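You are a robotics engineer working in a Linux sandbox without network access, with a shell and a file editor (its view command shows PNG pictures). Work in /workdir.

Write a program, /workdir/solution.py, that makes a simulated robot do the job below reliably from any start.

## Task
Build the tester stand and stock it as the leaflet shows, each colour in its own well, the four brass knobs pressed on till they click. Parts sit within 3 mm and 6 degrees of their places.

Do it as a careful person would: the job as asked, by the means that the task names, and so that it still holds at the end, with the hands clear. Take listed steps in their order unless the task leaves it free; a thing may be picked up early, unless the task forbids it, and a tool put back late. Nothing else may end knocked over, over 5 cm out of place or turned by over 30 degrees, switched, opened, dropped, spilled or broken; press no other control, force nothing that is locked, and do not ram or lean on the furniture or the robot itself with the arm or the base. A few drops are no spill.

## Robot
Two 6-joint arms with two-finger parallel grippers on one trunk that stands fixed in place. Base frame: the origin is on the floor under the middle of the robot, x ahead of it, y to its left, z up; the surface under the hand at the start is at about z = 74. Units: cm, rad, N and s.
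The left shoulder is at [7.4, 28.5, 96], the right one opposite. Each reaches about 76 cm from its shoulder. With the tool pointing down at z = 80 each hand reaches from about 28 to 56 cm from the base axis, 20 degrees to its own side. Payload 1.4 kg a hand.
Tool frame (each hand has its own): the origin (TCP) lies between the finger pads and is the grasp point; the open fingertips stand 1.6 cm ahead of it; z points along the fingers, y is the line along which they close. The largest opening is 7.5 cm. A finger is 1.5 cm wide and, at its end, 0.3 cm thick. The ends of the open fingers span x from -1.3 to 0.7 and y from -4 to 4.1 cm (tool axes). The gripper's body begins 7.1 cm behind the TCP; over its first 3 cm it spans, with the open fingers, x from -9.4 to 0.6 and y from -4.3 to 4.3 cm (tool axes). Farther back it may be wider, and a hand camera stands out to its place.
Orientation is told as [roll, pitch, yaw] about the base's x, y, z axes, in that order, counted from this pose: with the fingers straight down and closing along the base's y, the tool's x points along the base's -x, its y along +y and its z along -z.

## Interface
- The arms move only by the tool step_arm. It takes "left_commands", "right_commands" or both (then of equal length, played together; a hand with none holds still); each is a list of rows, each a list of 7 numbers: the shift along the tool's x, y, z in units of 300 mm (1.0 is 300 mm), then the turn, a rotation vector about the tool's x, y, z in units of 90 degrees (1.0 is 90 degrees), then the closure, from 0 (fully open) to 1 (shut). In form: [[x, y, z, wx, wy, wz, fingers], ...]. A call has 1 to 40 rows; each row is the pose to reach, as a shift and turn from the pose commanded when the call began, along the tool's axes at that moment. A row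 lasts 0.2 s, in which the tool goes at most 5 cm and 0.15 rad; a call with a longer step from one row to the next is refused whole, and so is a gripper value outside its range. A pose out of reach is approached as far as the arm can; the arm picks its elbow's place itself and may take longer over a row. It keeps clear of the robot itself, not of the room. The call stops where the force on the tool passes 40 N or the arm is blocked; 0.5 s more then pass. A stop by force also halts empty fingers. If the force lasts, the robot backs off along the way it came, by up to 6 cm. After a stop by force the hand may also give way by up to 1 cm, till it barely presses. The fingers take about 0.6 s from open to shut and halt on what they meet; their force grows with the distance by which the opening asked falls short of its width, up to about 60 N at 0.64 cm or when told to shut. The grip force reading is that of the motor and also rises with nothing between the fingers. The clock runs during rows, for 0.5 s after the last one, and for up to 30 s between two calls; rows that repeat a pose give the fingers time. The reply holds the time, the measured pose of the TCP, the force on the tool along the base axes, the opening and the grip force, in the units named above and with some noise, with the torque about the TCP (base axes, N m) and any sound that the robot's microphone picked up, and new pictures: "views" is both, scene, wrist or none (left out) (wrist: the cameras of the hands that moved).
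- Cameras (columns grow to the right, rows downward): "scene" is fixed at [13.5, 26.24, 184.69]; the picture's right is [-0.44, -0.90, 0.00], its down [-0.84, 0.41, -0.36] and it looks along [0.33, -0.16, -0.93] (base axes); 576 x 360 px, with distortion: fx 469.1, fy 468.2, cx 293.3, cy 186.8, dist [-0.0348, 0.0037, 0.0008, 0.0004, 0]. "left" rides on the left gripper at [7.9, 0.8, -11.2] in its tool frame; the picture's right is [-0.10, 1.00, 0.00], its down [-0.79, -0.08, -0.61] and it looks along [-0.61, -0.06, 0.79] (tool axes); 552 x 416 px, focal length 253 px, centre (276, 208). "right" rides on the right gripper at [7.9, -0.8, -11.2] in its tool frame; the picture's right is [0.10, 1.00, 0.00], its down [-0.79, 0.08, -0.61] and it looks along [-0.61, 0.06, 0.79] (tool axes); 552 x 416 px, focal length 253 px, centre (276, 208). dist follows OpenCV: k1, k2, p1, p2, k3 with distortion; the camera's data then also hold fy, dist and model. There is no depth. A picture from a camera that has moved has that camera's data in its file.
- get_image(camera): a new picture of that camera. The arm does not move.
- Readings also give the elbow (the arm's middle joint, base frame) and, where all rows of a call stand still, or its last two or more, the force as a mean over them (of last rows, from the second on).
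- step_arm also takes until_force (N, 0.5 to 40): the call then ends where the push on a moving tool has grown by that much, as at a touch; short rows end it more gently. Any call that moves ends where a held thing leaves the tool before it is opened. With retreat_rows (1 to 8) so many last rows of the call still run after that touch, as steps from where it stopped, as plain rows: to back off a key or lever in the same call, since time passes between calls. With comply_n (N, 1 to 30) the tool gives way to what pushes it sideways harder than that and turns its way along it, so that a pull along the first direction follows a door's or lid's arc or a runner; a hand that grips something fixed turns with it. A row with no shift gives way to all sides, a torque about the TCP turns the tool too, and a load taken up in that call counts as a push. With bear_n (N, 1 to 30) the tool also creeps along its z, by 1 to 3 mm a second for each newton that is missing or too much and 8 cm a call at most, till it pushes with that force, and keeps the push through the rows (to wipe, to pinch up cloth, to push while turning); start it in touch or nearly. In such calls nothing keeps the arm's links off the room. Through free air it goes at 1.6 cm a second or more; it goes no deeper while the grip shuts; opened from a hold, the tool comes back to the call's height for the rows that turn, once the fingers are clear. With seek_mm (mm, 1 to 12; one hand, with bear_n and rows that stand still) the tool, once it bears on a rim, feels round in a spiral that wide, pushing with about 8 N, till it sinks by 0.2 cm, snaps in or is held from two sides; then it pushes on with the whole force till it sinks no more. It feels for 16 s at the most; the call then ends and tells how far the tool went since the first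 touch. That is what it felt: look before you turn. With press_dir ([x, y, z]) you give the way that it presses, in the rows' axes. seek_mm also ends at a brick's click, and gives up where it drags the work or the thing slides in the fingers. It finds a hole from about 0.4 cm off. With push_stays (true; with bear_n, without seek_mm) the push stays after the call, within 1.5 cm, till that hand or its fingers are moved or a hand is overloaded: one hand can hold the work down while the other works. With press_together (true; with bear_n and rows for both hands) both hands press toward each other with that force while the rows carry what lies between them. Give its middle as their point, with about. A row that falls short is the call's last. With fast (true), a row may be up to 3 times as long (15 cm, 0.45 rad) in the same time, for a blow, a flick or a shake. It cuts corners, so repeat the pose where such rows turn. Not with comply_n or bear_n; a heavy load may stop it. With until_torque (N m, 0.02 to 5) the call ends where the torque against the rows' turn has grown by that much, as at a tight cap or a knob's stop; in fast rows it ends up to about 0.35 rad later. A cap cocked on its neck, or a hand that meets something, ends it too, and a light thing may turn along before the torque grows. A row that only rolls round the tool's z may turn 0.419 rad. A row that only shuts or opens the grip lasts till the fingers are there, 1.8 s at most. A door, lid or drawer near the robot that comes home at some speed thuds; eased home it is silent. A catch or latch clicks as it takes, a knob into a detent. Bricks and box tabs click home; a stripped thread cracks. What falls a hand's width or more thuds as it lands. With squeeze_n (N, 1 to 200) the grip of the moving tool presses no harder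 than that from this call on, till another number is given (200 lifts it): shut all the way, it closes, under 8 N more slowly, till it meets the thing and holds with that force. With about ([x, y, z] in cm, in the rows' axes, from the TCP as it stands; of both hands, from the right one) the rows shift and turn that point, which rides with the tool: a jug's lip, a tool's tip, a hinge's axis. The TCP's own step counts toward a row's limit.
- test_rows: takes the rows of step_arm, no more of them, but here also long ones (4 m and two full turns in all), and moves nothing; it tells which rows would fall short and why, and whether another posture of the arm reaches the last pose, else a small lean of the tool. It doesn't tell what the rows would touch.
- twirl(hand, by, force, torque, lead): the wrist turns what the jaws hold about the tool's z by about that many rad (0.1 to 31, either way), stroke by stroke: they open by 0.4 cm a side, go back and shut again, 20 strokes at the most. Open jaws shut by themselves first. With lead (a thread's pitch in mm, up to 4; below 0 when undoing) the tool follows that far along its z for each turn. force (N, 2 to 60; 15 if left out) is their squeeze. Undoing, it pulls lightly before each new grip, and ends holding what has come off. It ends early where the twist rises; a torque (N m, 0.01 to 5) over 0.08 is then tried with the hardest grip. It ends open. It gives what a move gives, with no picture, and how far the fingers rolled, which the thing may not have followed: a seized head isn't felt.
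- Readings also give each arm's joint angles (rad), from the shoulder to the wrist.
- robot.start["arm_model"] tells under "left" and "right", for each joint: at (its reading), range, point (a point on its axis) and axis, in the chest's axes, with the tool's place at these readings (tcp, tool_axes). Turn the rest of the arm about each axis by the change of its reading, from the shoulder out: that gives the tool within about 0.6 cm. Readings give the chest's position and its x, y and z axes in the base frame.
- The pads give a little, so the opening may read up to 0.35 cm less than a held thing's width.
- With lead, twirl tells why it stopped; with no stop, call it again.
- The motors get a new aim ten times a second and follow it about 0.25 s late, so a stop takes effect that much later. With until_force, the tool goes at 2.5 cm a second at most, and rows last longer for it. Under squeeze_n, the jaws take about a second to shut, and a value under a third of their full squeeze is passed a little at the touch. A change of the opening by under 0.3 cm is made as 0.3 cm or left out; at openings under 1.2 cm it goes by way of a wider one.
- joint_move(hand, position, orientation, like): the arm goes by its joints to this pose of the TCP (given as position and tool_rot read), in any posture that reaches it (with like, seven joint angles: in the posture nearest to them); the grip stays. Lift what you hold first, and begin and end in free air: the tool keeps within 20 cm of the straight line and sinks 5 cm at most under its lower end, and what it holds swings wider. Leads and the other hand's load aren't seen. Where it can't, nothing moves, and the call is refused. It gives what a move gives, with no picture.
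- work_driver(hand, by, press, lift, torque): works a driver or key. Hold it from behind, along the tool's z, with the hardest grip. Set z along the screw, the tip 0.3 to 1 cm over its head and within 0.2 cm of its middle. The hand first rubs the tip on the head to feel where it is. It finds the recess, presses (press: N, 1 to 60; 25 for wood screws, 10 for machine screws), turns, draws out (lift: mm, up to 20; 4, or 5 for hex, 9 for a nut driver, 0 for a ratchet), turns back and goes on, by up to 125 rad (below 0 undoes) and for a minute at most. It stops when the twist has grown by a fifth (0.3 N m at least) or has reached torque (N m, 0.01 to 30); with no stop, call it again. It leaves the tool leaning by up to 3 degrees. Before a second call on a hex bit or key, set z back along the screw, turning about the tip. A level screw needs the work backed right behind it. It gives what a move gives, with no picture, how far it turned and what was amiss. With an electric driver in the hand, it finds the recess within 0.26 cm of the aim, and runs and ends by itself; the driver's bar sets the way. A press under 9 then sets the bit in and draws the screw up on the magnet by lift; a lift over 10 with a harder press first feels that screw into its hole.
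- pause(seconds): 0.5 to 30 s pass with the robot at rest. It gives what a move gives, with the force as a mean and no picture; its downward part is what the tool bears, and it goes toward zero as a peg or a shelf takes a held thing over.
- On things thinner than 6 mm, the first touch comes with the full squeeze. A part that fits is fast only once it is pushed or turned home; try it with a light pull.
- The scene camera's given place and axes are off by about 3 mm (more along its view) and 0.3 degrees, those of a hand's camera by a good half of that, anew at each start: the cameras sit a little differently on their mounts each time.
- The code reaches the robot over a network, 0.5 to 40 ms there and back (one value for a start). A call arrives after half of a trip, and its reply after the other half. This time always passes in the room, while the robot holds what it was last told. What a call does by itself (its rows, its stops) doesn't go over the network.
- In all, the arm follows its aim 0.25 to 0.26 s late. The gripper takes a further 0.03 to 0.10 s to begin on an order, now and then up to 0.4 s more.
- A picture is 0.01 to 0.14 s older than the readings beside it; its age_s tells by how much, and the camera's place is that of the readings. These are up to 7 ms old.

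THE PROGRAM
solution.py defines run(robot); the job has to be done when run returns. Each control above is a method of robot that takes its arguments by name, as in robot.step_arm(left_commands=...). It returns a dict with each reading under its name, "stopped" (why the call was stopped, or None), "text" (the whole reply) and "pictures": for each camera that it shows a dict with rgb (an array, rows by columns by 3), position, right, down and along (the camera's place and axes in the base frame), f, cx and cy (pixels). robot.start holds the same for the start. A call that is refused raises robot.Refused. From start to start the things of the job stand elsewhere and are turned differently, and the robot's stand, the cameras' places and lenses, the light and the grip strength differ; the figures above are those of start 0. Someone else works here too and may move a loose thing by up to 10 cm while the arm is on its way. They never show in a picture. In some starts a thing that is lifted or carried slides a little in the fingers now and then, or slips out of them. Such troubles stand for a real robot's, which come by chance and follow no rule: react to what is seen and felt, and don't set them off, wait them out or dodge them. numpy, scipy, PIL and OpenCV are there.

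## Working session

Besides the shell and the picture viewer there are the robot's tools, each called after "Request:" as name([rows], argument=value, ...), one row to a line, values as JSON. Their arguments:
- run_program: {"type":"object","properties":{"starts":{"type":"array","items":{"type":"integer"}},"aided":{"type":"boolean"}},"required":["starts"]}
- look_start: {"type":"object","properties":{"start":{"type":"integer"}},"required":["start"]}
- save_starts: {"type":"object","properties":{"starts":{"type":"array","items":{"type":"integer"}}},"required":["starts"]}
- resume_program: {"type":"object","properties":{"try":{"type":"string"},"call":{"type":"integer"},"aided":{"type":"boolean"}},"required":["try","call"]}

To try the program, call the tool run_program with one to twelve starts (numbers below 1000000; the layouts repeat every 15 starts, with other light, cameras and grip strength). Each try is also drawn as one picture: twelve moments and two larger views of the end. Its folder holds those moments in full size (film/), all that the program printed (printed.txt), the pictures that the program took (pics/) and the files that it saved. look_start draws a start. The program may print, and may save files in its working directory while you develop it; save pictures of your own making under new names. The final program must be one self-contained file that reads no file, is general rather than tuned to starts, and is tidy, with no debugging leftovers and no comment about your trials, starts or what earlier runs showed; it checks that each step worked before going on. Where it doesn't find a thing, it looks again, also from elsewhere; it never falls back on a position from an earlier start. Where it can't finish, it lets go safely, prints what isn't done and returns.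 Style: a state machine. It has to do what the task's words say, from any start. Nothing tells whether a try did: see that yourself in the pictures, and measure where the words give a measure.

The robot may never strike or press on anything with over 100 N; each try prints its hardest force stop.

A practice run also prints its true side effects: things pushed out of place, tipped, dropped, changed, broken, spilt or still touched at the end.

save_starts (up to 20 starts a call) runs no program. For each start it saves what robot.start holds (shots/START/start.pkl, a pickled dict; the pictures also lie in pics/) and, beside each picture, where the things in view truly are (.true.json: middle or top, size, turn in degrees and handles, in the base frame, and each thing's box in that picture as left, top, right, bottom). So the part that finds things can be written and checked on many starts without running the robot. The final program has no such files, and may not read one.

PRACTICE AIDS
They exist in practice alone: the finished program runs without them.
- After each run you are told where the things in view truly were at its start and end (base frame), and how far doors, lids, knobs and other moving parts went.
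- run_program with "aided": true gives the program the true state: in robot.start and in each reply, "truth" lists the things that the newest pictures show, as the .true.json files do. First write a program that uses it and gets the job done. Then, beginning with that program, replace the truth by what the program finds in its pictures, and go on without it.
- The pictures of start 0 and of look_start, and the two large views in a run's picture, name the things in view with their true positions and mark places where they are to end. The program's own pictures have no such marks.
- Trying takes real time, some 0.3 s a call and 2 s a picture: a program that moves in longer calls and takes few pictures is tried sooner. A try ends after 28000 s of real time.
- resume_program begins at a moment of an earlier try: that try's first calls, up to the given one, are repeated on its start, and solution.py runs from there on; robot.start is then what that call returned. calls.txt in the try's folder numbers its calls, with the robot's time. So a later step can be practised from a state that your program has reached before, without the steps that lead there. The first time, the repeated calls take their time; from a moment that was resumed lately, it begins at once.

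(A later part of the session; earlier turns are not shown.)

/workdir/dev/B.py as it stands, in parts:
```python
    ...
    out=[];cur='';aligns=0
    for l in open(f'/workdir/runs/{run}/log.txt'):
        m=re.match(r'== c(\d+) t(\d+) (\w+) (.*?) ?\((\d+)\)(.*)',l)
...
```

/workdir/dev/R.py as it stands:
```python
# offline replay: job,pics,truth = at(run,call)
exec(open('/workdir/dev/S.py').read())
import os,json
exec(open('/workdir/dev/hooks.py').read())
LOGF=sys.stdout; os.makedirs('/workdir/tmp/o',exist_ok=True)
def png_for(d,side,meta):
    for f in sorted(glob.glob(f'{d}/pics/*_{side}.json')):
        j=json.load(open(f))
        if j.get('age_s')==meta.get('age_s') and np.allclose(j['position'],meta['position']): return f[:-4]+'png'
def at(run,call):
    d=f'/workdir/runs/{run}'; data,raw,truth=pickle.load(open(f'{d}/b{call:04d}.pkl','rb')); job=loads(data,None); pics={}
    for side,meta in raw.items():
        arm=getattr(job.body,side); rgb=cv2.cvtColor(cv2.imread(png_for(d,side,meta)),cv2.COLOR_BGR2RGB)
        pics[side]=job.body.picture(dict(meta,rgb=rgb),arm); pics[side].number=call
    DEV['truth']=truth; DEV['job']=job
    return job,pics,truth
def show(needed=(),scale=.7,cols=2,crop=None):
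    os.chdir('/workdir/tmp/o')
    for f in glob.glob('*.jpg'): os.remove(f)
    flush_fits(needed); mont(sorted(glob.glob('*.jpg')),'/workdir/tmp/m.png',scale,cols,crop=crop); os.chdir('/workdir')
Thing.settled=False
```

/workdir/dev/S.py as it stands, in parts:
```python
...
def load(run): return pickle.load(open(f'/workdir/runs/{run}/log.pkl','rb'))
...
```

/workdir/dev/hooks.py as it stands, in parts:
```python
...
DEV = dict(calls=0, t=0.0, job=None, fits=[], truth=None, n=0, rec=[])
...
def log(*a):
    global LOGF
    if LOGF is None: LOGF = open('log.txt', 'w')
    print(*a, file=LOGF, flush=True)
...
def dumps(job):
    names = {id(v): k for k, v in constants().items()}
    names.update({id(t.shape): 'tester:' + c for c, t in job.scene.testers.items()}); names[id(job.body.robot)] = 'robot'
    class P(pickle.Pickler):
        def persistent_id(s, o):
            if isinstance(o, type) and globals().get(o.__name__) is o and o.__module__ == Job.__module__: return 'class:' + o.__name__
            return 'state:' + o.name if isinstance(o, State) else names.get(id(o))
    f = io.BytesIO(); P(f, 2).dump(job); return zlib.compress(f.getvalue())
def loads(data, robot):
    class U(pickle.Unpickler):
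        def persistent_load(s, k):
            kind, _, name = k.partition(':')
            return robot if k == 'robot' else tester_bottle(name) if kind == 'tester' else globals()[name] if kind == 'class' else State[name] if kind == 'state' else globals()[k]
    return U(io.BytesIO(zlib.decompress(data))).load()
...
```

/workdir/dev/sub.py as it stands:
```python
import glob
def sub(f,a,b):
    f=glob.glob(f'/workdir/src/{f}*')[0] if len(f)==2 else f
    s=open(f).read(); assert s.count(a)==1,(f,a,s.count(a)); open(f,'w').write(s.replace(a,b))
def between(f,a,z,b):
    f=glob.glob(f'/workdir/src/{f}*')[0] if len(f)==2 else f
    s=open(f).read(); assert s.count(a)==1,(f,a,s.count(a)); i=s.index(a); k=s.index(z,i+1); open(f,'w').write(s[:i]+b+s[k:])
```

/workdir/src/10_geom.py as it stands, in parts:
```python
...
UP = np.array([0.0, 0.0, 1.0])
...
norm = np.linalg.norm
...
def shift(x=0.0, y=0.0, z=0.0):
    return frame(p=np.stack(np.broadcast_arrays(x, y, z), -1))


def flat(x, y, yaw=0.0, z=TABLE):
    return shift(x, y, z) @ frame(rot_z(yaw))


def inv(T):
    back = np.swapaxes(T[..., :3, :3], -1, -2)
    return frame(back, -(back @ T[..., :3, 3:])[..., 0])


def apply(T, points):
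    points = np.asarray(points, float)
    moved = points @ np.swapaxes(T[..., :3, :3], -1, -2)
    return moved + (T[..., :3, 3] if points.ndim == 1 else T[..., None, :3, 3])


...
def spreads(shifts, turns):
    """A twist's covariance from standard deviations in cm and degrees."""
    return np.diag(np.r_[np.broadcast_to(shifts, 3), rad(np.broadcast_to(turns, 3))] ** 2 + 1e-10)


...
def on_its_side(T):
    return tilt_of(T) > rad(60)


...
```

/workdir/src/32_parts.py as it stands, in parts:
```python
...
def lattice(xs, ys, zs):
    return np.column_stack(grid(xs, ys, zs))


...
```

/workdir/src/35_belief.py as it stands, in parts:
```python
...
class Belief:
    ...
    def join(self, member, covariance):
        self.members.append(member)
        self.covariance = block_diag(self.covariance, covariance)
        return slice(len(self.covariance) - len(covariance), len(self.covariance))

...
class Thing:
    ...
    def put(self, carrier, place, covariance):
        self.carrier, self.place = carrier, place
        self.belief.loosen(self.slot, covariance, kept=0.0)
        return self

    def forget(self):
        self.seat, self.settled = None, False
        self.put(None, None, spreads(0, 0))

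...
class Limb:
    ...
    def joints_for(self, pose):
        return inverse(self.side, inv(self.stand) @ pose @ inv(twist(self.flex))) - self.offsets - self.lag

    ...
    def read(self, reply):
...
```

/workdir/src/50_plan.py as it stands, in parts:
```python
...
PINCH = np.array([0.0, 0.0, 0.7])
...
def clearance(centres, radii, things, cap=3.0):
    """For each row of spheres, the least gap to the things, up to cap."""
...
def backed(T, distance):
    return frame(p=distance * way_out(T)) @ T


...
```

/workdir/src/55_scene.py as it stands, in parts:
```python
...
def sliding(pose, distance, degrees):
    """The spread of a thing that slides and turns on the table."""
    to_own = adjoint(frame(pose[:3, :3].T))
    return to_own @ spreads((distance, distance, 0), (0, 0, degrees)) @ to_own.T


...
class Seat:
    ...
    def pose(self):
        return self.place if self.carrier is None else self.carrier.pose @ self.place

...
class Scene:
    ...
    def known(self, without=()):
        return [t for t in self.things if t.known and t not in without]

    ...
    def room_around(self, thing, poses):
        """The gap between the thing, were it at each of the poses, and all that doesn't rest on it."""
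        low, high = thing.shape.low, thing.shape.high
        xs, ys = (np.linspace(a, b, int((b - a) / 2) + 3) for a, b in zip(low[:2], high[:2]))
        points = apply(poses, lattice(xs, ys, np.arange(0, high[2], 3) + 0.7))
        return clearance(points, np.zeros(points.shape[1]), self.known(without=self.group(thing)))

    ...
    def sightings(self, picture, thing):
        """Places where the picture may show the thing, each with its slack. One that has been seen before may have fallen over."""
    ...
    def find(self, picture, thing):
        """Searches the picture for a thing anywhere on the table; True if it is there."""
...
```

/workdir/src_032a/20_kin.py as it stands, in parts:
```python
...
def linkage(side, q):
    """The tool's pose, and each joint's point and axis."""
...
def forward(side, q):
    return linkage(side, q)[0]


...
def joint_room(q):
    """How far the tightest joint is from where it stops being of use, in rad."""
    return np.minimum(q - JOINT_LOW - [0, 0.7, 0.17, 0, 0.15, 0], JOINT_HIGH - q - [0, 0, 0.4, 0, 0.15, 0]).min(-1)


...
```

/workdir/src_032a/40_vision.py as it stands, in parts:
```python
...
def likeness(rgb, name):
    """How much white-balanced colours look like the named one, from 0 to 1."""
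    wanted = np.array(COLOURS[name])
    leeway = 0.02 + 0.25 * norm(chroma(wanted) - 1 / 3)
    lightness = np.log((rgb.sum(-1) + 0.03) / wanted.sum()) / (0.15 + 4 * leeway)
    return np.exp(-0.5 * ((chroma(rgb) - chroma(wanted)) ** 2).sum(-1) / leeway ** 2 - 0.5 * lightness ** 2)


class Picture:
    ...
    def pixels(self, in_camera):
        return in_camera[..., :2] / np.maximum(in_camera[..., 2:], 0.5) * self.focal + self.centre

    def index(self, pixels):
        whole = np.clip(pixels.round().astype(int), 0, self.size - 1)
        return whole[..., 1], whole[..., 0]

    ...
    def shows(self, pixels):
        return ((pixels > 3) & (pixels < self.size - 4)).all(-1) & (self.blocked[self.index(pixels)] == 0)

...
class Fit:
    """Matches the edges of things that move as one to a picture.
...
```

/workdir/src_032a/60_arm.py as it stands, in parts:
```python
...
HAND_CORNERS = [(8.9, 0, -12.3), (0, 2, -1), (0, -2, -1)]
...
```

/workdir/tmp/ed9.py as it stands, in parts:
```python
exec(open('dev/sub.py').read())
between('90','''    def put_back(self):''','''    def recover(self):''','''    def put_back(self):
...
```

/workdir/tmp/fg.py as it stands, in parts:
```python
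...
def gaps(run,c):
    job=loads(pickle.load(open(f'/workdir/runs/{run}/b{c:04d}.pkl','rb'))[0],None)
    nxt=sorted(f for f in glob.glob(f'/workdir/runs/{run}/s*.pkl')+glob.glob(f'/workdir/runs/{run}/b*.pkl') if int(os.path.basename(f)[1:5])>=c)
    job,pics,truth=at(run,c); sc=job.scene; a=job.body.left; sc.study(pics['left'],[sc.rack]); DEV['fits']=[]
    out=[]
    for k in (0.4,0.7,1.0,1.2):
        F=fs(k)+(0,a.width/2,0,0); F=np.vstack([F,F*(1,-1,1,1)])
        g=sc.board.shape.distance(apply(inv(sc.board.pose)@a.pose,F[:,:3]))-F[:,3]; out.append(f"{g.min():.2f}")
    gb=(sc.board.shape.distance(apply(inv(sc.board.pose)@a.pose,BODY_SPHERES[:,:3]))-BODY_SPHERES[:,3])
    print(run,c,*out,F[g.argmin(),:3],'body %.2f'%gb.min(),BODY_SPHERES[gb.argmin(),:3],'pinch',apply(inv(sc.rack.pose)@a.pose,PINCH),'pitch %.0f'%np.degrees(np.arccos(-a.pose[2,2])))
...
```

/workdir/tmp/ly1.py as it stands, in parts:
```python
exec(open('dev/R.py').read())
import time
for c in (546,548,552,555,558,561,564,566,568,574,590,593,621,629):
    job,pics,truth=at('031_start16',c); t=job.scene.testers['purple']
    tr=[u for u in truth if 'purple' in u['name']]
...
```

Request:
run_program(starts=[41,43,47], aided=true)

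```text
start 41: the program ran to its end; ended at 1454 s after 473 calls; force stops 0; side effects: none; picture: runs/032_start41/film.png
truly, at the start (base frame, cm): tester stand base middle [51.4, -8.1, 75.2], turned -94.0 degrees; stepped side panel middle [66.8, 18.0, 80.2], turned -87.0 degrees; stepped side panel middle [67.1, 12.5, 80.2], turned -87.0 degrees; plain shelf middle [31.0, 23.4, 74.7], turned -107.0 degrees; slotted shelf middle [49.6, 26.6, 74.7], turned -87.0 degrees; name board middle [64.7, 28.2, 80.6], turned -87.0 degrees; pink tester middle [46.4, -35.6, 78.1], turned 120.0 degrees; purple tester middle [36.9, -30.2, 78.1], turned -89.0 degrees; red tester middle [50.3, -46.6, 78.1], turned 180.0 degrees; green tester middle [30.0, -31.1, 78.1], turned 16.0 degrees; orange tester middle [48.6, -29.1, 78.1], turned 81.0 degrees; blue tester middle [27.3, -23.1, 78.1], turned -3.0 degrees; blotter holder middle [62.9, -33.3, 78.8], turned -97.0 degrees; blotter holder middle [62.4, -37.8, 78.8], turned -97.0 degrees; blotter holder middle [61.8, -42.2, 78.8], turned -97.0 degrees; blotter holder middle [61.3, -46.7, 78.8], turned -97.0 degrees
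truly, at the end (base frame, cm): tester stand base middle [51.4, -8.1, 75.2], turned -94.0 degrees; stepped side panel middle [66.8, 18.0, 80.2], turned -87.0 degrees; stepped side panel middle [67.1, 12.5, 80.2], turned -87.0 degrees; plain shelf middle [31.0, 23.4, 74.7], turned -107.0 degrees; slotted shelf middle [49.6, 26.6, 74.7], turned -87.0 degrees; name board middle [64.7, 28.2, 80.6], turned -87.0 degrees; pink tester middle [46.4, -35.6, 78.1], turned 120.0 degrees; purple tester middle [36.9, -30.2, 78.1], turned -89.0 degrees; red tester middle [45.4, -48.2, 75.5], turned 100.0 degrees; green tester middle [35.3, -20.1, 78.1], turned 25.0 degrees; orange tester middle [52.4, -33.6, 75.6], turned 27.0 degrees; blue tester middle [27.3, -23.1, 78.1], turned -3.0 degrees; blotter holder middle [62.9, -33.3, 78.8], turned -97.0 degrees; blotter holder middle [62.4, -37.8, 78.8], turned -97.0 degrees; blotter holder middle [61.8, -42.2, 78.8], turned -97.0 degrees; blotter holder middle [61.3, -46.7, 78.8], turned -97.0 degrees
Giving up: the right arm can't reach.
Giving up: can't find the jar.
len' if self.cur.fallen else 'upright', 'mishaps', self.mishaps)
                                                                      ^^^^^^^^^^^^^^^
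  File "solution.py", line 428, in fallen
    return self.carrier is None and on_its_side(self.place)
                                    ~~~~~~~~~~~^^^^^^^^^^^^
  File "solution.py", line 106, in on_its_side
    return tilt_of(T) > rad(60)
           ~~~~~~~^^^
  File "solution.py", line 102, in tilt_of
    return np.arccos(np.clip(T[..., 2, 2], -1, 1))
                             ~^^^^^^^^^^^
TypeError: 'NoneType' object is not subscriptable

start 43: the program ran to its end; ended at 740 s after 279 calls; force stops 0; side effects: none; picture: runs/032_start43/film.png
truly, at the start (base frame, cm): tester stand base middle [48.3, -9.6, 75.2], turned -92.0 degrees; stepped side panel middle [66.3, 19.4, 80.2], turned -69.0 degrees; stepped side panel middle [68.3, 14.3, 80.2], turned -69.0 degrees; plain shelf middle [37.5, 26.0, 74.7], turned -103.0 degrees; slotted shelf middle [49.1, 24.5, 74.7], turned -90.0 degrees; name board middle [61.2, 28.5, 80.6], turned -69.0 degrees; pink tester middle [49.0, -35.7, 78.1], turned 89.0 degrees; purple tester middle [30.2, -28.3, 78.1], turned -87.0 degrees; red tester middle [46.4, -40.9, 78.1], turned 169.0 degrees; green tester middle [32.6, -33.5, 78.1], turned -27.0 degrees; orange tester middle [50.0, -29.7, 78.1], turned 72.0 degrees; blue tester middle [40.6, -37.3, 78.1], turned -60.0 degrees; blotter holder middle [62.6, -31.8, 78.8], turned -99.0 degrees; blotter holder middle [62.0, -36.3, 78.8], turned -99.0 degrees; blotter holder middle [61.3, -40.7, 78.8], turned -99.0 degrees; blotter holder middle [60.6, -45.2, 78.8], turned -99.0 degrees
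truly, at the end (base frame, cm): tester stand base middle [48.3, -9.6, 75.2], turned -92.0 degrees; stepped side panel middle [66.3, 19.4, 80.2], turned -69.0 degrees; stepped side panel middle [68.3, 14.3, 80.2], turned -69.0 degrees; plain shelf middle [37.5, 26.0, 74.7], turned -103.0 degrees; slotted shelf middle [49.1, 24.5, 74.7], turned -90.0 degrees; name board middle [61.2, 28.5, 80.6], turned -69.0 degrees; pink tester middle [38.5, -29.5, 78.1], turned -123.0 degrees; purple tester middle [34.6, -24.9, 75.5], turned -39.0 degrees; red tester middle [49.2, -35.6, 75.5], turned 154.0 degrees; green tester middle [32.6, -33.5, 78.1], turned -27.0 degrees; orange tester middle [50.0, -29.7, 78.1], turned 71.0 degrees; blue tester middle [40.6, -37.3, 78.1], turned -60.0 degrees; blotter holder middle [62.6, -31.8, 78.8], turned -99.0 degrees; blotter holder middle [62.0, -36.3, 78.8], turned -99.0 degrees; blotter holder middle [61.3, -40.7, 78.8], turned -99.0 degrees; blotter holder middle [60.6, -45.2, 78.8], turned -99.0 degrees
stopped for development

start 47: the program ran to its end; ended at 530 s after 216 calls; force stops 0; side effects: none; picture: runs/032_start47/film.png
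truly, at the start (base frame, cm): tester stand base middle [46.2, 0.9, 75.2], turned -83.0 degrees; stepped side panel middle [63.9, 29.4, 80.2], turned -79.0 degrees; stepped side panel middle [65.0, 24.0, 80.2], turned -79.0 degrees; plain shelf middle [28.4, 34.0, 74.7], turned -118.0 degrees; slotted shelf middle [49.0, 36.6, 74.7], turned -90.0 degrees; name board middle [60.5, 39.2, 80.6], turned -79.0 degrees; pink tester middle [48.1, -25.4, 78.1], turned 112.0 degrees; purple tester middle [33.4, -20.3, 78.1], turned -86.0 degrees; red tester middle [51.2, -36.9, 78.1], turned -168.0 degrees; green tester middle [29.4, -32.5, 78.1], turned -13.0 degrees; orange tester middle [48.1, -19.2, 78.1], turned 75.0 degrees; blue tester middle [41.6, -22.1, 78.1], turned -40.0 degrees; blotter holder middle [61.4, -21.6, 78.8], turned -87.0 degrees; blotter holder middle [61.6, -26.1, 78.8], turned -87.0 degrees; blotter holder middle [61.9, -30.6, 78.8], turned -87.0 degrees; blotter holder middle [62.2, -35.1, 78.8], turned -87.0 degrees
truly, at the end (base frame, cm): tester stand base middle [46.2, 0.9, 75.2], turned -83.0 degrees; stepped side panel middle [63.9, 29.4, 80.2], turned -79.0 degrees; stepped side panel middle [65.0, 24.0, 80.2], turned -79.0 degrees; plain shelf middle [28.4, 34.0, 74.7], turned -118.0 degrees; slotted shelf middle [49.0, 36.6, 74.7], turned -90.0 degrees; name board middle [60.5, 39.2, 80.6], turned -79.0 degrees; pink tester middle [48.1, -25.4, 78.1], turned 112.0 degrees; purple tester middle [33.4, -20.3, 78.1], turned -86.0 degrees; red tester middle [50.4, -38.1, 78.1], turned -120.0 degrees; green tester middle [29.4, -32.5, 78.1], turned -13.0 degrees; orange tester middle [29.7, 4.8, 78.1], turned 113.0 degrees; blue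 tester middle [39.9, -30.0, 75.5], turned -143.0 degrees; blotter holder middle [61.4, -21.6, 78.8], turned -87.0 degrees; blotter holder middle [61.6, -26.1, 78.8], turned -87.0 degrees; blotter holder middle [61.9, -30.6, 78.8], turned -87.0 degrees; blotter holder middle [62.2, -35.1, 78.8], turned -87.0 degrees
stopped for development
```

```bash
cd /workdir && for s in 41 43 47; do echo "--- $s"; grep -E "^== |TOPPLE|RESULT|seat \[|cost " runs/032_start$s/log.txt | grep -vE "CALIB|LEAFLET" | sed -E 's/^== (c[0-9]+) t[0-9]+ ([A-Z_]+) [a-z ]*\([0-9]+\)/\1 \2/; s/^ +//; s/pinch \[[^]]*\] //' | cut -c1-90 | tr '\n' '|' | cut -c1-3500; echo; done
```

```text
--- 41
c0 SURVEY|c24 PICK|TOPPLE green tester -48.0 0|c36 SEARCH|c36 SURVEY|c51 RECOVER TROUBLE can't find the green tester|c51 SEARCH|c51 SURVEY|c66 RECOVER TROUBLE can't find the green tester|c66 SEARCH|c66 SURVEY|c81 RECOVER TROUBLE can't find the green tester|c81 SEARCH|c81 SURVEY|c96 RECOVER TROUBLE can't find the green tester|c96 SEARCH|c96 SURVEY|c111 RECOVER TROUBLE can't find the green tester|c111 SEARCH|c111 SURVEY|c126 RECOVER TROUBLE can't find the green tester|c126 SEARCH|c126 SURVEY|c141 RECOVER TROUBLE can't find the green tester|c141 SEARCH|c141 SURVEY|c153 PLAN|c153 PLAN_RIGHTING|right cost 2.3 pitch 75 cpu 0.3 |c153 PICK|c161 PUT_BACK|seat [ 36. -20.  74.] lying False cost 7.3 cpu 0.8|c161 CARRY|c165 ALIGN|c168 INSERT|c172 RELEASE|c174 RECOVER TROUBLE the right arm can't reach|c176 RECOVER TROUBLE the right arm can't reach|c178 RECOVER TROUBLE the right arm can't reach|c180 RECOVER TROUBLE the right arm can't reach|c182 GIVE_UP|RESULT green tester upright mishaps 0|c182 PICK|TOPPLE red tester -176.0 3|c194 SEARCH|c194 SURVEY|RESULT red tester fallen mishaps 0|c200 PICK|TOPPLE orange tester -70.0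 9|c212 SEARCH|c212 SURVEY|c218 PLAN|c218 PLAN_RIGHTING|right cost 6.7 pitch 90 cpu 0.1 |c218 PICK|c220 RECOVER TROUBLE no room to grasp the orange tester|c220 SEARCH|c224 PLAN|c224 PLAN_RIGHTING|right cost 6.7 pitch 90 cpu 0.2 |c224 PICK|c226 RECOVER TROUBLE no room to grasp the orange tester|c226 SEARCH|c230 PLAN|c230 PLAN_RIGHTING|right cost 6.7 pitch 90 cpu 0.2 |c230 PICK|c232 RECOVER TROUBLE no room to grasp the orange tester|c232 SEARCH|c236 PLAN|c236 PLAN_RIGHTING|right cost 6.7 pitch 90 cpu 0.2 |c236 PICK|c238 RECOVER TROUBLE no room to grasp the orange tester|c238 SEARCH|c242 PLAN|c242 PLAN_RIGHTING|right cost 6.7 pitch 90 cpu 0.2 |c242 PICK|c244 RECOVER TROUBLE no room to grasp the orange tester|c244 SEARCH|c248 PLAN|c248 PLAN_RIGHTING|right cost 6.7 pitch 90 cpu 0.2 |c248 PICK|c250 RECOVER TROUBLE no room to grasp the orange tester|c250 SEARCH|c254 PLAN|c254 PLAN_RIGHTING|right cost 6.7 pitch 90 cpu 0.2 |c254 PICK|c256 RECOVER TROUBLE no room to grasp the orange tester|c256 SEARCH|c260 PLAN|c260 PLAN_RIGHTING|right cost 6.7 pitch 90 cpu 0.2 |c260 PICK|c262 RECOVER TROUBLE no room to grasp the orange tester|c262 SEARCH|RESULT orange tester fallen mishaps 8|c266 PICK|TOPPLE jar -110.0 3|c278 SEARCH|c278 SURVEY|c293 RECOVER TROUBLE can't find the jar|c293 SEARCH|c293 SURVEY|c308 RECOVER TROUBLE can't find the jar|c308 SEARCH|c308 SURVEY|c323 RECOVER TROUBLE can't find the jar|c323 SEARCH|c323 SURVEY|c338 RECOVER TROUBLE can't find the jar|c338 SEARCH|c338 SURVEY|c353 RECOVER TROUBLE can't find the jar|c353 SEARCH|c353 SURVEY|c368 RECOVER TROUBLE can't find the jar|c368 SEARCH|c368 SURVEY|c383 RECOVER TROUBLE can't find the jar|c383 SEARCH|c383 SURVEY|c398 RECOVER TROUBLE can't find the jar|c398 SEARCH|c398 SURVEY|c413 RECOVER TROUBLE can't find the jar|c413 SEARCH|c413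 SURVEY|c428 RECOVER TROUBLE can't find the jar|c428 SEARCH|c428 SURVEY|c443 RECOVER TROUBLE can't find the jar|c443 SEARCH|c443 SURVEY|c458 RECOVER TROUBLE can't find the jar|c458 SEARCH|c458 SURVEY|c473 GIVE_UP|if self.cur is not None: log('RESULT', self.cur.name, 'fallen' if self.cur.fallen else 'up|== end c473 t1454|

--- 43
c0 SURVEY|c27 PICK|TOPPLE pink tester 119.0 7|c41 SEARCH|c41 SURVEY|c47 PLAN|c47 PLAN_RIGHTING|right cost 3.6 pitch 50 cpu 0.1 |c47 PICK|c56 PUT_BACK|seat [ 39. -29.  74.] lying False cost 0.4 cpu 0.6|c56 CARRY|c59 ALIGN|c61 INSERT|c68 RELEASE|RESULT pink tester upright mishaps 1|c72 PICK|TOPPLE purple tester 47.0 5|c84 SEARCH|c84 SURVEY|c90 PLAN|c90 PLAN_RIGHTING|right cost 8.9 pitch 90 cpu 0.3 |c90 PICK|c92 RECOVER TROUBLE no room to grasp the purple tester|c92 SEARCH|c96 PLAN|c96 PLAN_RIGHTING|right cost 8.9 pitch 90 cpu 0.2 |c96 PICK|c98 RECOVER TROUBLE no room to grasp the purple tester|c98 SEARCH|c102 PLAN|c102 PLAN_RIGHTING|right cost 8.9 pitch 90 cpu 0.3 |c102 PICK|c104 RECOVER TROUBLE no room to grasp the purple tester|c104 SEARCH|c108 PLAN|c108 PLAN_RIGHTING|right cost 8.9 pitch 90 cpu 0.3 |c108 PICK|c110 RECOVER TROUBLE no room to grasp the purple tester|c110 SEARCH|c114 PLAN|c114 PLAN_RIGHTING|right cost 8.9 pitch 90 cpu 0.2 |c114 PICK|c116 RECOVER TROUBLE no room to grasp the purple tester|c116 SEARCH|c120 PLAN|c120 PLAN_RIGHTING|right cost 8.9 pitch 90 cpu 0.3 |c120 PICK|c122 RECOVER TROUBLE no room to grasp the purple tester|c122 SEARCH|c126 PLAN|c126 PLAN_RIGHTING|right cost 8.9 pitch 90 cpu 0.3 |c126 PICK|c128 RECOVER TROUBLE no room to grasp the purple tester|c128 SEARCH|c132 PLAN|c132 PLAN_RIGHTING|right cost 8.9 pitch 90 cpu 0.3 |c132 PICK|c134 RECOVER TROUBLE no room to grasp the purple tester|c134 SEARCH|RESULT purple tester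 fallen mishaps 8|c138 PICK|TOPPLE red tester 62.0 1|c152 SEARCH|c152 SURVEY|RESULT red tester fallen mishaps 0|c158 PICK|TOPPLE jar -119.0 4|c170 SEARCH|c170 SURVEY|c185 RECOVER TROUBLE can't find the jar|c185 SEARCH|c185 SURVEY|c200 RECOVER TROUBLE can't find the jar|c200 SEARCH|c200 SURVEY|c215 RECOVER TROUBLE can't find the jar|c215 SEARCH|c215 SURVEY|c230 RECOVER TROUBLE can't find the jar|c230 SEARCH|c230 SURVEY|c245 RECOVER TROUBLE can't find the jar|c245 SEARCH|c245 SURVEY|c257 PLAN|c257 PLAN_RIGHTING|right cost 1.6 pitch 50 cpu 0.1 |c257 PICK|c266 PUT_BACK|seat [ 39. -44.  74.] lying False cost 0.7 cpu 0.7|c266 CARRY|c269 ALIGN|c271 INSERT|c275 RELEASE|RESULT jar upright mishaps 6|== end c279 t740|

--- 47
c0 SURVEY|c26 PICK|TOPPLE orange tester 172.0 53|c39 SEARCH|c39 SURVEY|c45 PLAN|c45 PLAN_RIGHTING|left cost 7.5 pitch 50 cpu 0.1 |c45 PICK|c47 RECOVER TROUBLE no room to grasp the orange tester|c47 SEARCH|c51 PLAN|c51 PLAN_RIGHTING|left cost 6.2 pitch 55 cpu 0.1 |c51 PICK|c53 RECOVER TROUBLE no room to grasp the orange tester|c53 SEARCH|c57 PLAN|c57 PLAN_RIGHTING|right cost 5.2 pitch 55 cpu 0.1 |c57 PICK|c61 RECOVER TROUBLE something is in the way of the right hand|c64 SEARCH|c68 PLAN|c68 PLAN_RIGHTING|left cost 4.9 pitch 55 cpu 0.1 |c68 PICK|c78 PUT_BACK|seat [30.  5. 74.] lying False cost 0.4 cpu 0.3|c78 CARRY|c79 RECOVER TROUBLE the left arm fell short|c82 CARRY|c89 ALIGN|c91 INSERT|c98 RELEASE|RESULT orange tester upright mishaps 5|c102 PICK|TOPPLE blue tester -53.0 1|c114 SEARCH|c114 SURVEY|c120 PLAN|c120 PLAN_RIGHTING|right cost 5.4 pitch 60 cpu 0.1 |c120 PICK|c122 RECOVER TROUBLE no room to grasp the blue tester|c122 SEARCH|c126 PLAN|c126 PLAN_RIGHTING|right cost 5.0 pitch 65 cpu 0.1 |c126 PICK|c128 RECOVER TROUBLE no room to grasp the blue tester|c128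 SEARCH|c132 PLAN|c132 PLAN_RIGHTING|right cost 5.0 pitch 65 cpu 0.1 |c132 PICK|c134 RECOVER TROUBLE no room to grasp the blue tester|c134 SEARCH|c138 PLAN|c138 PLAN_RIGHTING|right cost 5.3 pitch 65 cpu 0.1 |c138 PICK|c140 RECOVER TROUBLE no room to grasp the blue tester|c140 SEARCH|c144 PLAN|c144 PLAN_RIGHTING|right cost 5.3 pitch 65 cpu 0.1 |c144 PICK|c146 RECOVER TROUBLE no room to grasp the blue tester|c146 SEARCH|c150 PLAN|c150 PLAN_RIGHTING|right cost 5.4 pitch 65 cpu 0.1 |c150 PICK|c152 RECOVER TROUBLE no room to grasp the blue tester|c152 SEARCH|c156 PLAN|c156 PLAN_RIGHTING|right cost 5.4 pitch 60 cpu 0.1 |c156 PICK|c158 RECOVER TROUBLE no room to grasp the blue tester|c158 SEARCH|c162 PLAN|c162 PLAN_RIGHTING|right cost 5.4 pitch 65 cpu 0.1 |c162 PICK|c164 RECOVER TROUBLE no room to grasp the blue tester|c164 SEARCH|RESULT blue tester fallen mishaps 8|c168 PICK|TOPPLE red tester -126.0 2|c180 SEARCH|c180 SURVEY|c189 PLAN|c189 PLAN_RIGHTING|right cost 1.7 pitch 50 cpu 0.1 |c189 PICK|c197 PUT_BACK|seat [ 51. -38.  74.] lying False cost 0.0 cpu 0.7|c197 CARRY|c200 ALIGN|c202 INSERT|c206 RELEASE|RESULT red tester upright mishaps 1|c210 PICK|c212 RECOVER TROUBLE the jar isn't to be seen|c212 SEARCH|RESULT jar upright mishaps 1|== end c216 t530|
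```

```bash
cd /workdir && sed -n '/c161 t.*PUT_BACK/,/c176 t/p' runs/032_start41/log.txt | cut -c1-170; sed -n '/c57 t.*PICK/,/c61 t.*RECOVER/p;/c78 t.*CARRY/,/c82 t.*CARRY/p' runs/032_start47/log.txt | cut -c1-260; cat > tmp/ly3.py <<'E'
exec(open('dev/R.py').read())
import time
run,name=sys.argv[1:3]
for c in map(int,sys.argv[3:]):
    job,pics,truth=at(run,c); t=job.scene.jar if name=='jar' else job.scene.testers[name]
    tr=[u for u in truth if name in u['name']]
    for side,p in pics.items():
        t.forget(); DEV['fits']=[]; ok=job.scene.find(p,t)
        fs=[f for f in DEV['fits']]
        def tint(f):
            return f.tint() or 0
        print(c,side[0],ok,' '.join(f"{'L' if on_its_side(p.camera.pose@f.relative) else 'U'}{f.share:.2f}/{f.count}/{tint(f):.2f}@{apply(p.camera.pose@f.relative,t.shape.middle)[:2].round()}" for f in fs if f.share>.55 and f.count>50),(tr[0]['centre'],tr[0]['yaw']) if tr else '')
E
python3 tmp/ly3.py 032_start41 green 39 42 45 48 51 150 153;  python3 tmp/ly3.py 032_start41 jar 281 284 287 290 293;  python3 tmp/ly3.py 032_start43 jar 173 176 179 182 185
```

```text
== c161 t495 PUT_BACK green tester (1)
     seat [ 36. -20.  74.] lying False cost 7.3 cpu 0.8
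== c161 t495 CARRY green tester (2)
  c162 505.6 r travel.follow n40 dq[1334 -451  700 -228 1236 1498] p[ 32.96 -18.22  84.67] w1.68 F[-0.4, 0.7, 2.1] 
  c163 506.4 r travel.follow n1 dq[0 0 0 0 0 0] p[ 32.96 -18.22  84.66] w1.68 F[-0.3, 0.3, 2.0] 
   pic c164 r: green t 0.74/90/1.0 [-0.1  0.2 -0.1 -0.2  0.3  0. ]; !green t 0.82/90/1.1 [-0.1  0.1 -0.1 -0.7  0.5  0. ]; !green t 0.71/90/0.8 [-0.4  0.4 -0.2 -0.   0.7  
      true [-17.73 -11.67   6.9 ] z[76.7, 85.1] yaw119 est [-17.63 -11.81   6.9 ] yaw-26.7
  c165 510.0 r straight.follow n6 dq[ -90   45   91 -410   47 -308] p[ 35.07 -19.36  82.4 ] w1.68 F[-1.2, 0.5, 2.2] 
== c165 t510 ALIGN green tester (2)
  c166 app 045 left[ -8  -2   6 -17   9 -17] [ 1.5 -2.6  0.9] drift[-1 -1  1  0  3 -3]
  c167 app 045 left[ -1  -1   3 -10   7  -4] [ 0.9 -0.   1. ] drift[-1 -1  1  0  5 -4]
   pic c168 r: green t 0.78/90/0.6 [-0.5  0.2 -0.1  0.   0.3 -0. ]; !green t 0.71/90/0.9 [-0.   0.3 -0.  -0.4  0.3  0. ]; !green t 0.75/92/0.5 [-1.7  0.4 -0.3  0.2  1.5  
      true [-14.87 -12.37   5.  ] z[74.8, 83.3] yaw119 est [-14.83 -12.52   5.05] yaw-27.3
     miss 1.0 [ 0.6  1.5 -0.1 -1.5  0.6  1.3] h0.96
== c168 t515 INSERT green tester (2)
  c169 516.3 r sink.follow n2 dq[ -2  36   7 -13  -4 -17] p[ 35.08 -19.76  81.93] w1.67 F[0.2, -1.3, 2.2] 
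  c170 517.3 r sink.bear n2 dq[ 0  5 -5  3  2  7] p[ 35.13 -19.7   81.88] w1.67 F[0.2, -3.3, 4.0] 
     sunk 0.00 of 0.0
  c171 518.0 r insert.rest n1 dq[-1  0 -3  7  4 -3] p[ 35.14 -19.72  81.96] w1.67 F[-0.8, 3.6, 0.4] 
   pic c172 r: !base 0.97/181/4.8; !base 0.94/191/4.8; green t 0.69/90/0.7 [-0.7  0.3  0.   0.1  0.4  0. ]; !green t 0.68/90/0.6 [-0.5  0.3  0.  -0.2  0.3 -0. ]; !green t
      true [-15.32 -13.1    4.1 ] z[74.0, 82.3] yaw119 est [-15.27 -13.21   4.13] yaw-27.3
== c172 t519 RELEASE green tester (2)
  c173 520.4 r let_go.rest n1 dq[ 0  1  0 -1  0  0] p[ 35.07 -19.8   81.9 ] w1.67 F[0.0, 2.4, -0.8] 
  c174 521.7 r let_go.rest n3 dq[ 2  3 -2  6  1  6] p[ 35.06 -19.83  81.87] w3.77 F[-1.1, 1.9, 0.5] 
== c174 t522 RECOVER green tester (2) TROUBLE the right arm can't reach
  c175 522.5 r let_go.rest n1 dq[ 1  0  2 -4  0 -2] p[ 35.05 -19.84  81.86] w3.77 F[-0.7, 0.8, -0.3] 
  c176 523.6 r let_go.rest n3 dq[0 0 0 1 0 1] p[ 35.05 -19.82  81.86] w3.77 F[0.3, 0.3, -0.4] 
== c176 t524 RECOVER green tester (2) TROUBLE the right arm can't reach
== c57 t150 PICK orange tester (1)
  c58 154.6 r travel.follow n15 dq[  345   513   337 -1048   494   707] p[ 37.99 -18.02  80.37] w3.7 F[1.3, -0.2, 2.4] 
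   pic c59 r: orange  0.57/121/2.6 [ 0.7  0.5  0.8 -0.4  0.1 -0. ]
      true [ -6.1 -19.3   1.5] z[73.3, 77.6] yaw168 est [ -5.94 -19.41   1.57] yaw21.1
  c60 157.8 r straight.follow n7 dq[ -22  132   12 -200   -1  -49] p[ 39.78 -17.93  77.4 ] w3.7 F[-2.2, 0.3, 8.3] 
== c61 t160 RECOVER orange tester (1) TROUBLE something is in the way of the right hand
== c78 t196 CARRY orange tester (2)
  c79 203.9 l travel.follow n37 dq[-268 -312  638  560 -391 1676] p[28.14  3.25 84.91] w1.65 F[0.4, 0.3, 0.3]  left hand out of reach, approached as far as the arm can: row 32 (row 32: the arm would meet the robot's body; short by 0.3 cm and 0.07 rad)
== c79 t204 RECOVER orange tester (2) TROUBLE the left arm fell short
  c80 204.7 l recover.rest n1 dq[-1  1  2  6  0  5] p[28.11  3.33 84.95] w1.65 F[0.4, -0.8, -0.1] 
  c81 206.0 l straight.follow n4 dq[ 1 -3  2 31 -2  9] p[28.02  3.76 85.3 ] w1.65 F[0.5, -3.3, -2.4] 
      true [-17.1    5.12   7.4 ] z[77.1, 85.7] yaw7 est [-17.2    5.04   7.62] yaw29.8
== c82 t207 CARRY orange tester (2)
39 r False L0.85/131/0.24@[ 35. -35.] L0.86/131/0.24@[ 35. -35.] L0.84/131/0.24@[ 35. -35.] L0.58/130/0.25@[ 35. -35.] ([34.6, -34.6, 75.5], 49.0)
39 l False  ([34.6, -34.6, 75.5], 49.0)
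42 r False  ([34.6, -34.6, 75.5], 49.0)
42 l False  ([34.6, -34.6, 75.5], 49.0)
45 r False  ([34.6, -34.6, 75.5], 49.0)
45 l False U0.58/71/0.00@[ 38. -33.] L0.72/57/0.00@[ 38. -34.] ([34.6, -34.6, 75.5], 49.0)
48 r False L0.94/81/0.31@[ 35. -35.] L0.95/81/0.31@[ 35. -35.] L0.91/82/0.31@[ 35. -35.] L0.94/81/0.31@[ 35. -35.] ([34.6, -34.6, 75.5], 49.0)
48 l False  ([34.6, -34.6, 75.5], 49.0)
51 r False  ([34.6, -34.6, 75.5], 49.0)
51 l False  ([34.6, -34.6, 75.5], 49.0)
150 r False  ([34.6, -34.6, 75.5], 49.0)
150 l False L0.74/53/0.26@[ 36. -35.] ([34.6, -34.6, 75.5], 49.0)
153 r True L0.90/92/0.26@[ 35. -35.] L0.93/92/0.27@[ 35. -35.] L0.67/93/0.41@[ 35. -35.] L0.89/92/0.26@[ 35. -35.] ([34.6, -34.6, 75.5], 49.0)
153 l False  ([34.6, -34.6, 75.5], 49.0)
281 r False L0.66/108/0.26@[ 45. -57.] 
281 l False  
284 r False  
284 l False  
287 r False  
287 l False  
290 r False L0.69/95/0.28@[ 44. -57.] L0.86/97/0.23@[ 45. -58.] L0.69/97/0.03@[ 45. -58.] 
290 l False  
293 r False  
293 l False  
173 r False L0.58/97/0.21@[ 39. -54.] L0.81/97/0.24@[ 39. -55.] 
173 l False  
176 r False  
176 l False  
179 r False  
179 l True L0.75/93/0.47@[ 50. -30.] 
182 r False L0.80/97/0.33@[ 39. -55.] L0.66/97/0.09@[ 39. -55.] 
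182 l False  
185 r False  
185 l False  
```

```bash
cd /workdir && cat > tmp/ly4.py <<'E'
exec(open('dev/R.py').read())
ims=[]
for run,c,side,xy in (('032_start41',39,'right',(34.6,-34.6)),('032_start41',48,'right',(34.6,-34.6)),('032_start41',281,'right',(45,-57)),('032_start41',290,'right',(45,-57)),('032_start43',173,'right',(39,-55)),('032_start43',182,'right',(39,-55)),('032_start43',179,'left',(50,-30)),('032_start47',59,'right',(42.5,-19))):
    job,pics,truth=at(run,c); p=pics[side]; u=p.pixels(apply(inv(p.camera.pose),(*xy,76))).round().astype(int)
    im=np.clip(p.colour*p.white,0,255).astype(np.uint8)[...,::-1]; im=cv2.copyMakeBorder(im,60,60,60,60,0)[u[1]:u[1]+120,u[0]:u[0]+120]
    ims.append(cv2.resize(im[::-1,::-1],(300,300),interpolation=cv2.INTER_CUBIC))
cv2.imwrite('tmp/m.png',np.vstack([np.hstack(ims[:4]),np.hstack(ims[4:])]))
E
python3 tmp/ly4.py
```

```text
(no output)
```

View /workdir/tmp/m.png

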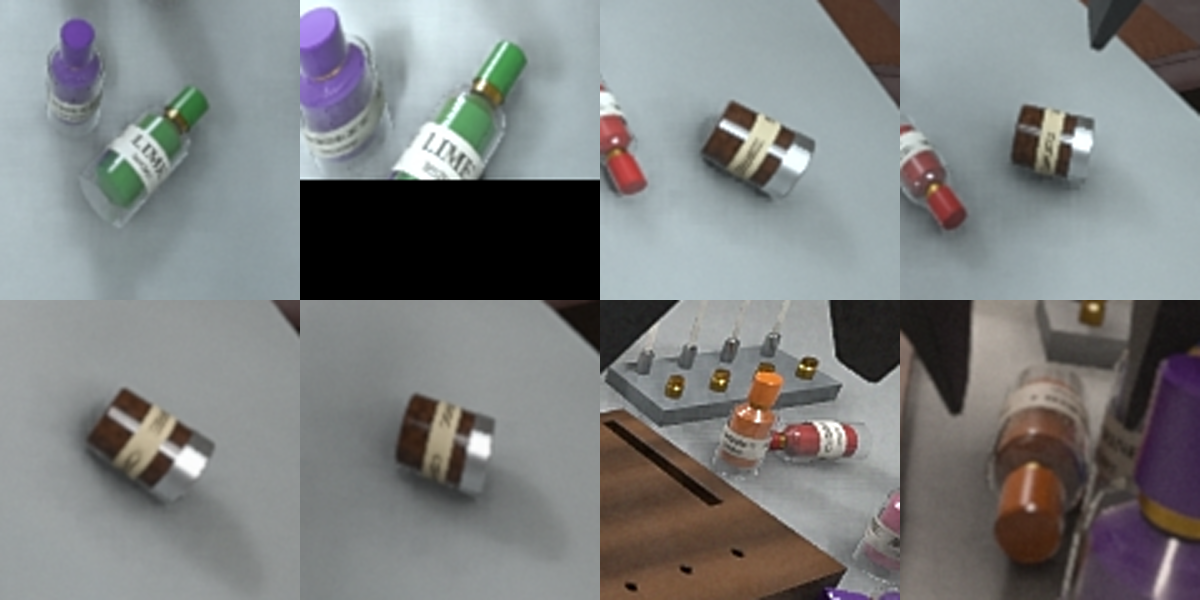

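```bash
cd /workdir && cat > tmp/ly5.py <<'E'
exec(open('dev/R.py').read())
for run,c,side,name in (('032_start41',39,'right','green'),('032_start41',48,'right','green'),('031_start16',568,'right','purple'),('032_start41',290,'right','jar'),('032_start43',173,'right','jar'),('032_start43',182,'right','jar')):
    job,pics,truth=at(run,c); p=pics[side]; t=job.scene.jar if name=='jar' else job.scene.testers[name]
    t.forget(); DEV['fits']=[]; job.scene.find(p,t)
    f=max((f for f in DEV['fits'] if on_its_side(p.camera.pose@f.relative)),key=lambda f:f.share*(f.count>50))
    print(run,c,name,p.white)
    if name!='jar':
        for z in (1.4,3.9,4.4,4.9,6.0,6.6,7.3,8.0):
            col=p.colour[p.index(p.pixels(apply(f.relative,lattice(0,(-.6,-.4,0,.4,.6),z))))]; print('  ',z,np.median(col,0),likeness(col,name))
    else:
        for k,pts in t.shape.spots.items():
            col=p.colour[p.index(p.pixels(apply(f.relative,pts)))]; print('  ',k,np.median(col,0),likeness(col,k))
E
python3 tmp/ly5.py
```

```text
032_start41 39 green [187. 203. 208.]
   1.4 [0.41 0.64 0.4 ] [0.41 0.4  0.49 0.41 0.21]
   3.9 [0.95 0.91 0.88] [0.   0.02 0.01 0.   0.  ]
   4.4 [1.04 1.05 0.97] [0.02 0.01 0.   0.   0.  ]
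   4.9 [0.39 0.62 0.38] [0.39 0.45 0.56 0.43 0.03]
   6.0 [0.35 0.39 0.26] [0.02 0.03 0.08 0.07 0.04]
   6.6 [0.38 0.4  0.22] [0.26 0.15 0.01 0.   0.06]
   7.3 [0.29 0.57 0.28] [0.65 0.83 0.94 0.04 0.14]
   8.0 [0.28 0.57 0.28] [0.65 0.83 0.95 0.08 0.15]
032_start41 48 green [187. 203. 208.]
   1.4 [0.71 0.87 0.7 ] [0.   0.   0.05 0.14 0.12]
   3.9 [1.12 1.09 1.03] [0.   0.   0.01 0.01 0.  ]
   4.4 [0.47 0.68 0.46] [0.36 0.34 0.31 0.03 0.05]
   4.9 [0.48 0.76 0.47] [0.38 0.41 0.46 0.4  0.24]
   6.0 [0.43 0.43 0.31] [0.01 0.02 0.07 0.06 0.03]
   6.6 [0.45 0.57 0.28] [0.51 0.35 0.2  0.   0.02]
   7.3 [0.39 0.74 0.38] [0.82 0.91 0.91 0.03 0.  ]
   8.0 [0.39 0.77 0.39] [0.8  0.96 0.89 0.25 0.02]
031_start16 568 purple [188. 179. 160.]
   1.4 [0.95 0.93 0.89] [0.01 0.01 0.01 0.01 0.01]
   3.9 [0.53 0.45 0.59] [0.14 0.18 0.1  0.21 0.25]
   4.4 [0.47 0.41 0.52] [0.13 0.15 0.15 0.17 0.14]
   4.9 [0.44 0.38 0.49] [0.1  0.11 0.17 0.13 0.12]
   6.0 [0.45 0.31 0.56] [0.02 0.29 0.49 0.63 0.64]
   6.6 [0.46 0.32 0.59] [0.38 0.61 0.66 0.65 0.69]
   7.3 [0.47 0.34 0.61] [0.43 0.66 0.64 0.66 0.65]
   8.0 [0.38 0.3  0.46] [0.42 0.49 0.25 0.21 0.22]
032_start41 290 jar [187. 203. 208.]
   lid [0.75 0.75 0.75] [0.33 0.63 0.57 0.06]
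   coffee [0.4  0.29 0.23] [0.14 0.36 0.11 0.24 0.   0.03]
   label [1.11 1.   0.84] [0.09 0.09 0.28]
032_start43 173 jar [172. 175. 176.]
   lid [0.76 0.76 0.76] [0.32 0.59 0.53 0.01]
   coffee [0.48 0.37 0.32] [0.   0.   0.14 0.16 0.4  0.02]
   label [0.84 0.75 0.61] [0.11 0.41 0.49]
032_start43 182 jar [172. 175. 176.]
   lid [0.71 0.7  0.7 ] [0.48 0.64 0.52 0.11]
   coffee [0.37 0.27 0.22] [0.46 0.04 0.05 0.12 0.09 0.54]
   label [0.74 0.67 0.54] [0.13 0.59 0.49]
```

```bash
cd /workdir && cat > tmp/ed10.py <<'E'
exec(open('dev/sub.py').read())
sub('55','np.arange(0, high[2], 3) + 0.7','np.arange(0, high[2], 1.5) + 0.7')
E
python3 tmp/ed10.py; cat > tmp/ly6.py <<'E'
exec(open('dev/R.py').read())
import re
out=[]
for run in sys.argv[2:]:
    L=open(f'runs/{run}/log.txt').read()
    bs=sorted(int(f[-8:-4]) for f in glob.glob(f'runs/{run}/b*.pkl'))
    picks=[int(m[1]) for m in re.finditer(r'== c(\d+) t\d+ PICK (\w+ tester|jar)',L)]
    cs=bs[1:4]+[min(b for b in bs if b>c) for c in picks[:7:2]]
    for c in cs:
        job,pics,truth=at(run,c); sc=job.scene
        for side,p in pics.items():
            for t in [*sc.testers.values(),sc.jar]:
                if t.carrier is not None or not t.known or t.fallen: continue
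                P=t.place; 
                if not p.shows(p.pixels(apply(inv(p.camera.pose),P[:3,3]+4*UP))): continue
                state=dumps(job); DEV['fits']=[]
                t.put(None,flat(0,0),spreads(0,0)); U=[];Lg=[]
                for place,slack in sc.sightings(p,t):
                    t.place=place
                    if sc.room_around(t,place[None])[0]<-0.65: continue
                    f=Fit(p,[t],sc.known(),slack).run()
                    if f.count>0.2*len(f.edges)+30: (Lg if t.fallen else U).append((f.share,f.tint() or 0,f.count,norm(apply(place,t.shape.middle)[:2]-P[:2,3])))
                t.put(None,P,sliding(P,.1,1))
                out.append((run,c,side,t.name,U,Lg))
pickle.dump(out,open(sys.argv[1],'wb'))
E
(python3 tmp/ly6.py tmp/ly6a.pkl 031_start{19,21,23,30,31} & python3 tmp/ly6.py tmp/ly6b.pkl 031_start{32,33,35,37,39,40}; wait); cat > tmp/ly7.py <<'E'
import pickle,numpy as np
O=pickle.load(open('tmp/ly6a.pkl','rb'))+pickle.load(open('tmp/ly6b.pkl','rb')); print(len(O))
for kind in ('tester','jar'):
    R=[]
    for run,c,side,name,U,L in O:
        if kind not in name: continue
        u=max([x for x in U if x[3]<1],default=(0,0,0,0),key=lambda x:x[0]+x[1]); l=max([x for x in L if x[1]>.2],default=(0,0,0,0))
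        R.append((l[0],l[1],l[2],l[3],u[0],u[1],u[2]))
    R=np.array(R); R=R[np.argsort(-R[:,0])]; np.set_printoptions(precision=2,suppress=True); print(kind,len(R)); print(R[:16])
E
python3 tmp/ly7.py
```

```text
180
tester 153
[[  0.75   0.55  60.     6.68   0.91   0.34  58.  ]
 [  0.69   0.7  123.     0.89   0.84   0.67 126.  ]
 [  0.69   0.92  86.    27.58   0.87   0.44 125.  ]
 [  0.68   0.56 123.     3.76   0.     0.     0.  ]
 [  0.68   0.4  114.     5.53   0.77   0.44 124.  ]
 [  0.67   0.88  88.    19.19   0.9    0.55 124.  ]
 [  0.66   0.7  114.    22.61   0.     0.     0.  ]
 [  0.66   0.9   87.    22.01   0.     0.     0.  ]
 [  0.65   0.56 107.     4.04   0.85   0.68  99.  ]
 [  0.65   0.25 124.    13.76   0.     0.     0.  ]
 [  0.65   0.32  40.     2.46   0.     0.     0.  ]
 [  0.65   0.41  80.     1.64   0.79   0.36  85.  ]
 [  0.65   0.48  54.     3.55   0.     0.     0.  ]
 [  0.65   0.85 124.     2.23   0.79   0.83 125.  ]
 [  0.64   0.53  47.    21.7    0.93   0.27 127.  ]
 [  0.64   0.88 124.     1.07   0.83   0.88 125.  ]]
jar 27
[[  0.73   0.23  45.    37.71   0.94   0.49 100.  ]
 [  0.68   0.27  94.    33.79   0.     0.     0.  ]
 [  0.67   0.39  48.    14.59   0.86   0.43 107.  ]
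 [  0.61   0.26  62.    33.29   0.     0.     0.  ]
 [  0.55   0.29  99.    30.88   0.8    0.57 105.  ]
 [  0.51   0.25  55.    17.59   0.92   0.55 106.  ]
 [  0.5    0.23  92.     5.26   0.87   0.38  92.  ]
 [  0.49   0.35  67.    36.13   0.79   0.34 105.  ]
 [  0.49   0.31 106.     3.2    0.93   0.39 108.  ]
 [  0.48   0.29  63.    11.89   0.77   0.55  96.  ]
 [  0.44   0.3  108.    27.9    0.89   0.5  102.  ]
 [  0.43   0.52  60.     4.58   0.     0.     0.  ]
 [  0.41   0.26  98.    33.08   0.     0.     0.  ]
 [  0.41   0.23  64.    28.87   0.79   0.49 105.  ]
 [  0.39   0.24  98.    31.56   0.78   0.61 106.  ]
 [  0.38   0.41  81.     4.54   0.88   0.59  91.  ]]
```

```bash
cd /workdir && cat > tmp/ly8.py <<'E'
exec(open('dev/R.py').read())
job=loads(open(glob.glob('runs/032_start41/s0174_recover.pkl')[0],'rb').read(),None); a=job.body.right
print(a.q,joint_room(a.q))
for d in (1,2,3,4.5): q=a.joints_for(backed(a.pose,d)); print(d,q,joint_room(q))
for v in ((0,0,4),(3,0,3),(0,3,3),(0,-3,3)): q=a.joints_for(shift(*v)@a.pose); print(v,q,joint_room(q))
job=loads(open(glob.glob('runs/032_start41/s0161_carry.pkl')[0],'rb').read(),None); a=job.body.right; t=a.load
print(a.q, apply(inv(t.place),PINCH), np.degrees(np.arccos(-inv(t.place)[2,2])))
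job=loads(open(glob.glob('runs/032_start47/s0079_recover.pkl')[0],'rb').read(),None); a=job.body.left
print(a.q, apply(forward('left',a.q),HAND_CORNERS), linkage('left',a.q)[1], a.clearance(a.q[None],[]))
E
python3 tmp/ly8.py
```

```text
[0.94 0.43 2.44 0.3  1.3  1.77] 0.08360564039277754
1 [0.96 0.42 2.41 0.43 1.3  1.87] 0.0881672304324376
2 [0.99 0.41 2.38 0.56 1.29 1.96] 0.09491211813294967
3 [1.01 0.41 2.34 0.68 1.28 2.05] 0.012498411855022429
4.5 [1.05 0.4  2.3  0.85 1.27 2.16] -0.10514895204030816
(0, 0, 4) [0.93 0.27 2.42 0.47 1.3  1.76] 0.08325325143169163
(3, 0, 3) [0.84 0.3  2.46 0.05 1.3  1.4 ] 0.08775389214777221
(0, 3, 3) [1.   0.44 2.24 0.72 1.29 2.01] 0.04635012436299757
(0, -3, 3) [0.85 0.18 2.62 0.05 1.3  1.44] 0.03514961446278597
[-0.31  0.79  1.67  0.9  -0.    0.48] [-0.04  0.01  7.68] 75.42678029767733
[-1.3   0.78  1.68  1.09 -0.76  0.75] [[23.35  3.59 99.43]
 [28.37  2.2  85.87]
 [25.45  4.83 85.11]] [[  6.    30.    96.  ]
 [  6.54  28.07  96.  ]
 [ 11.56  10.16 114.73]
 [ 16.98  -9.18  99.46]
 [ 16.19  -6.34  92.67]
 [ 16.19  -6.34  92.67]] [3.]
```

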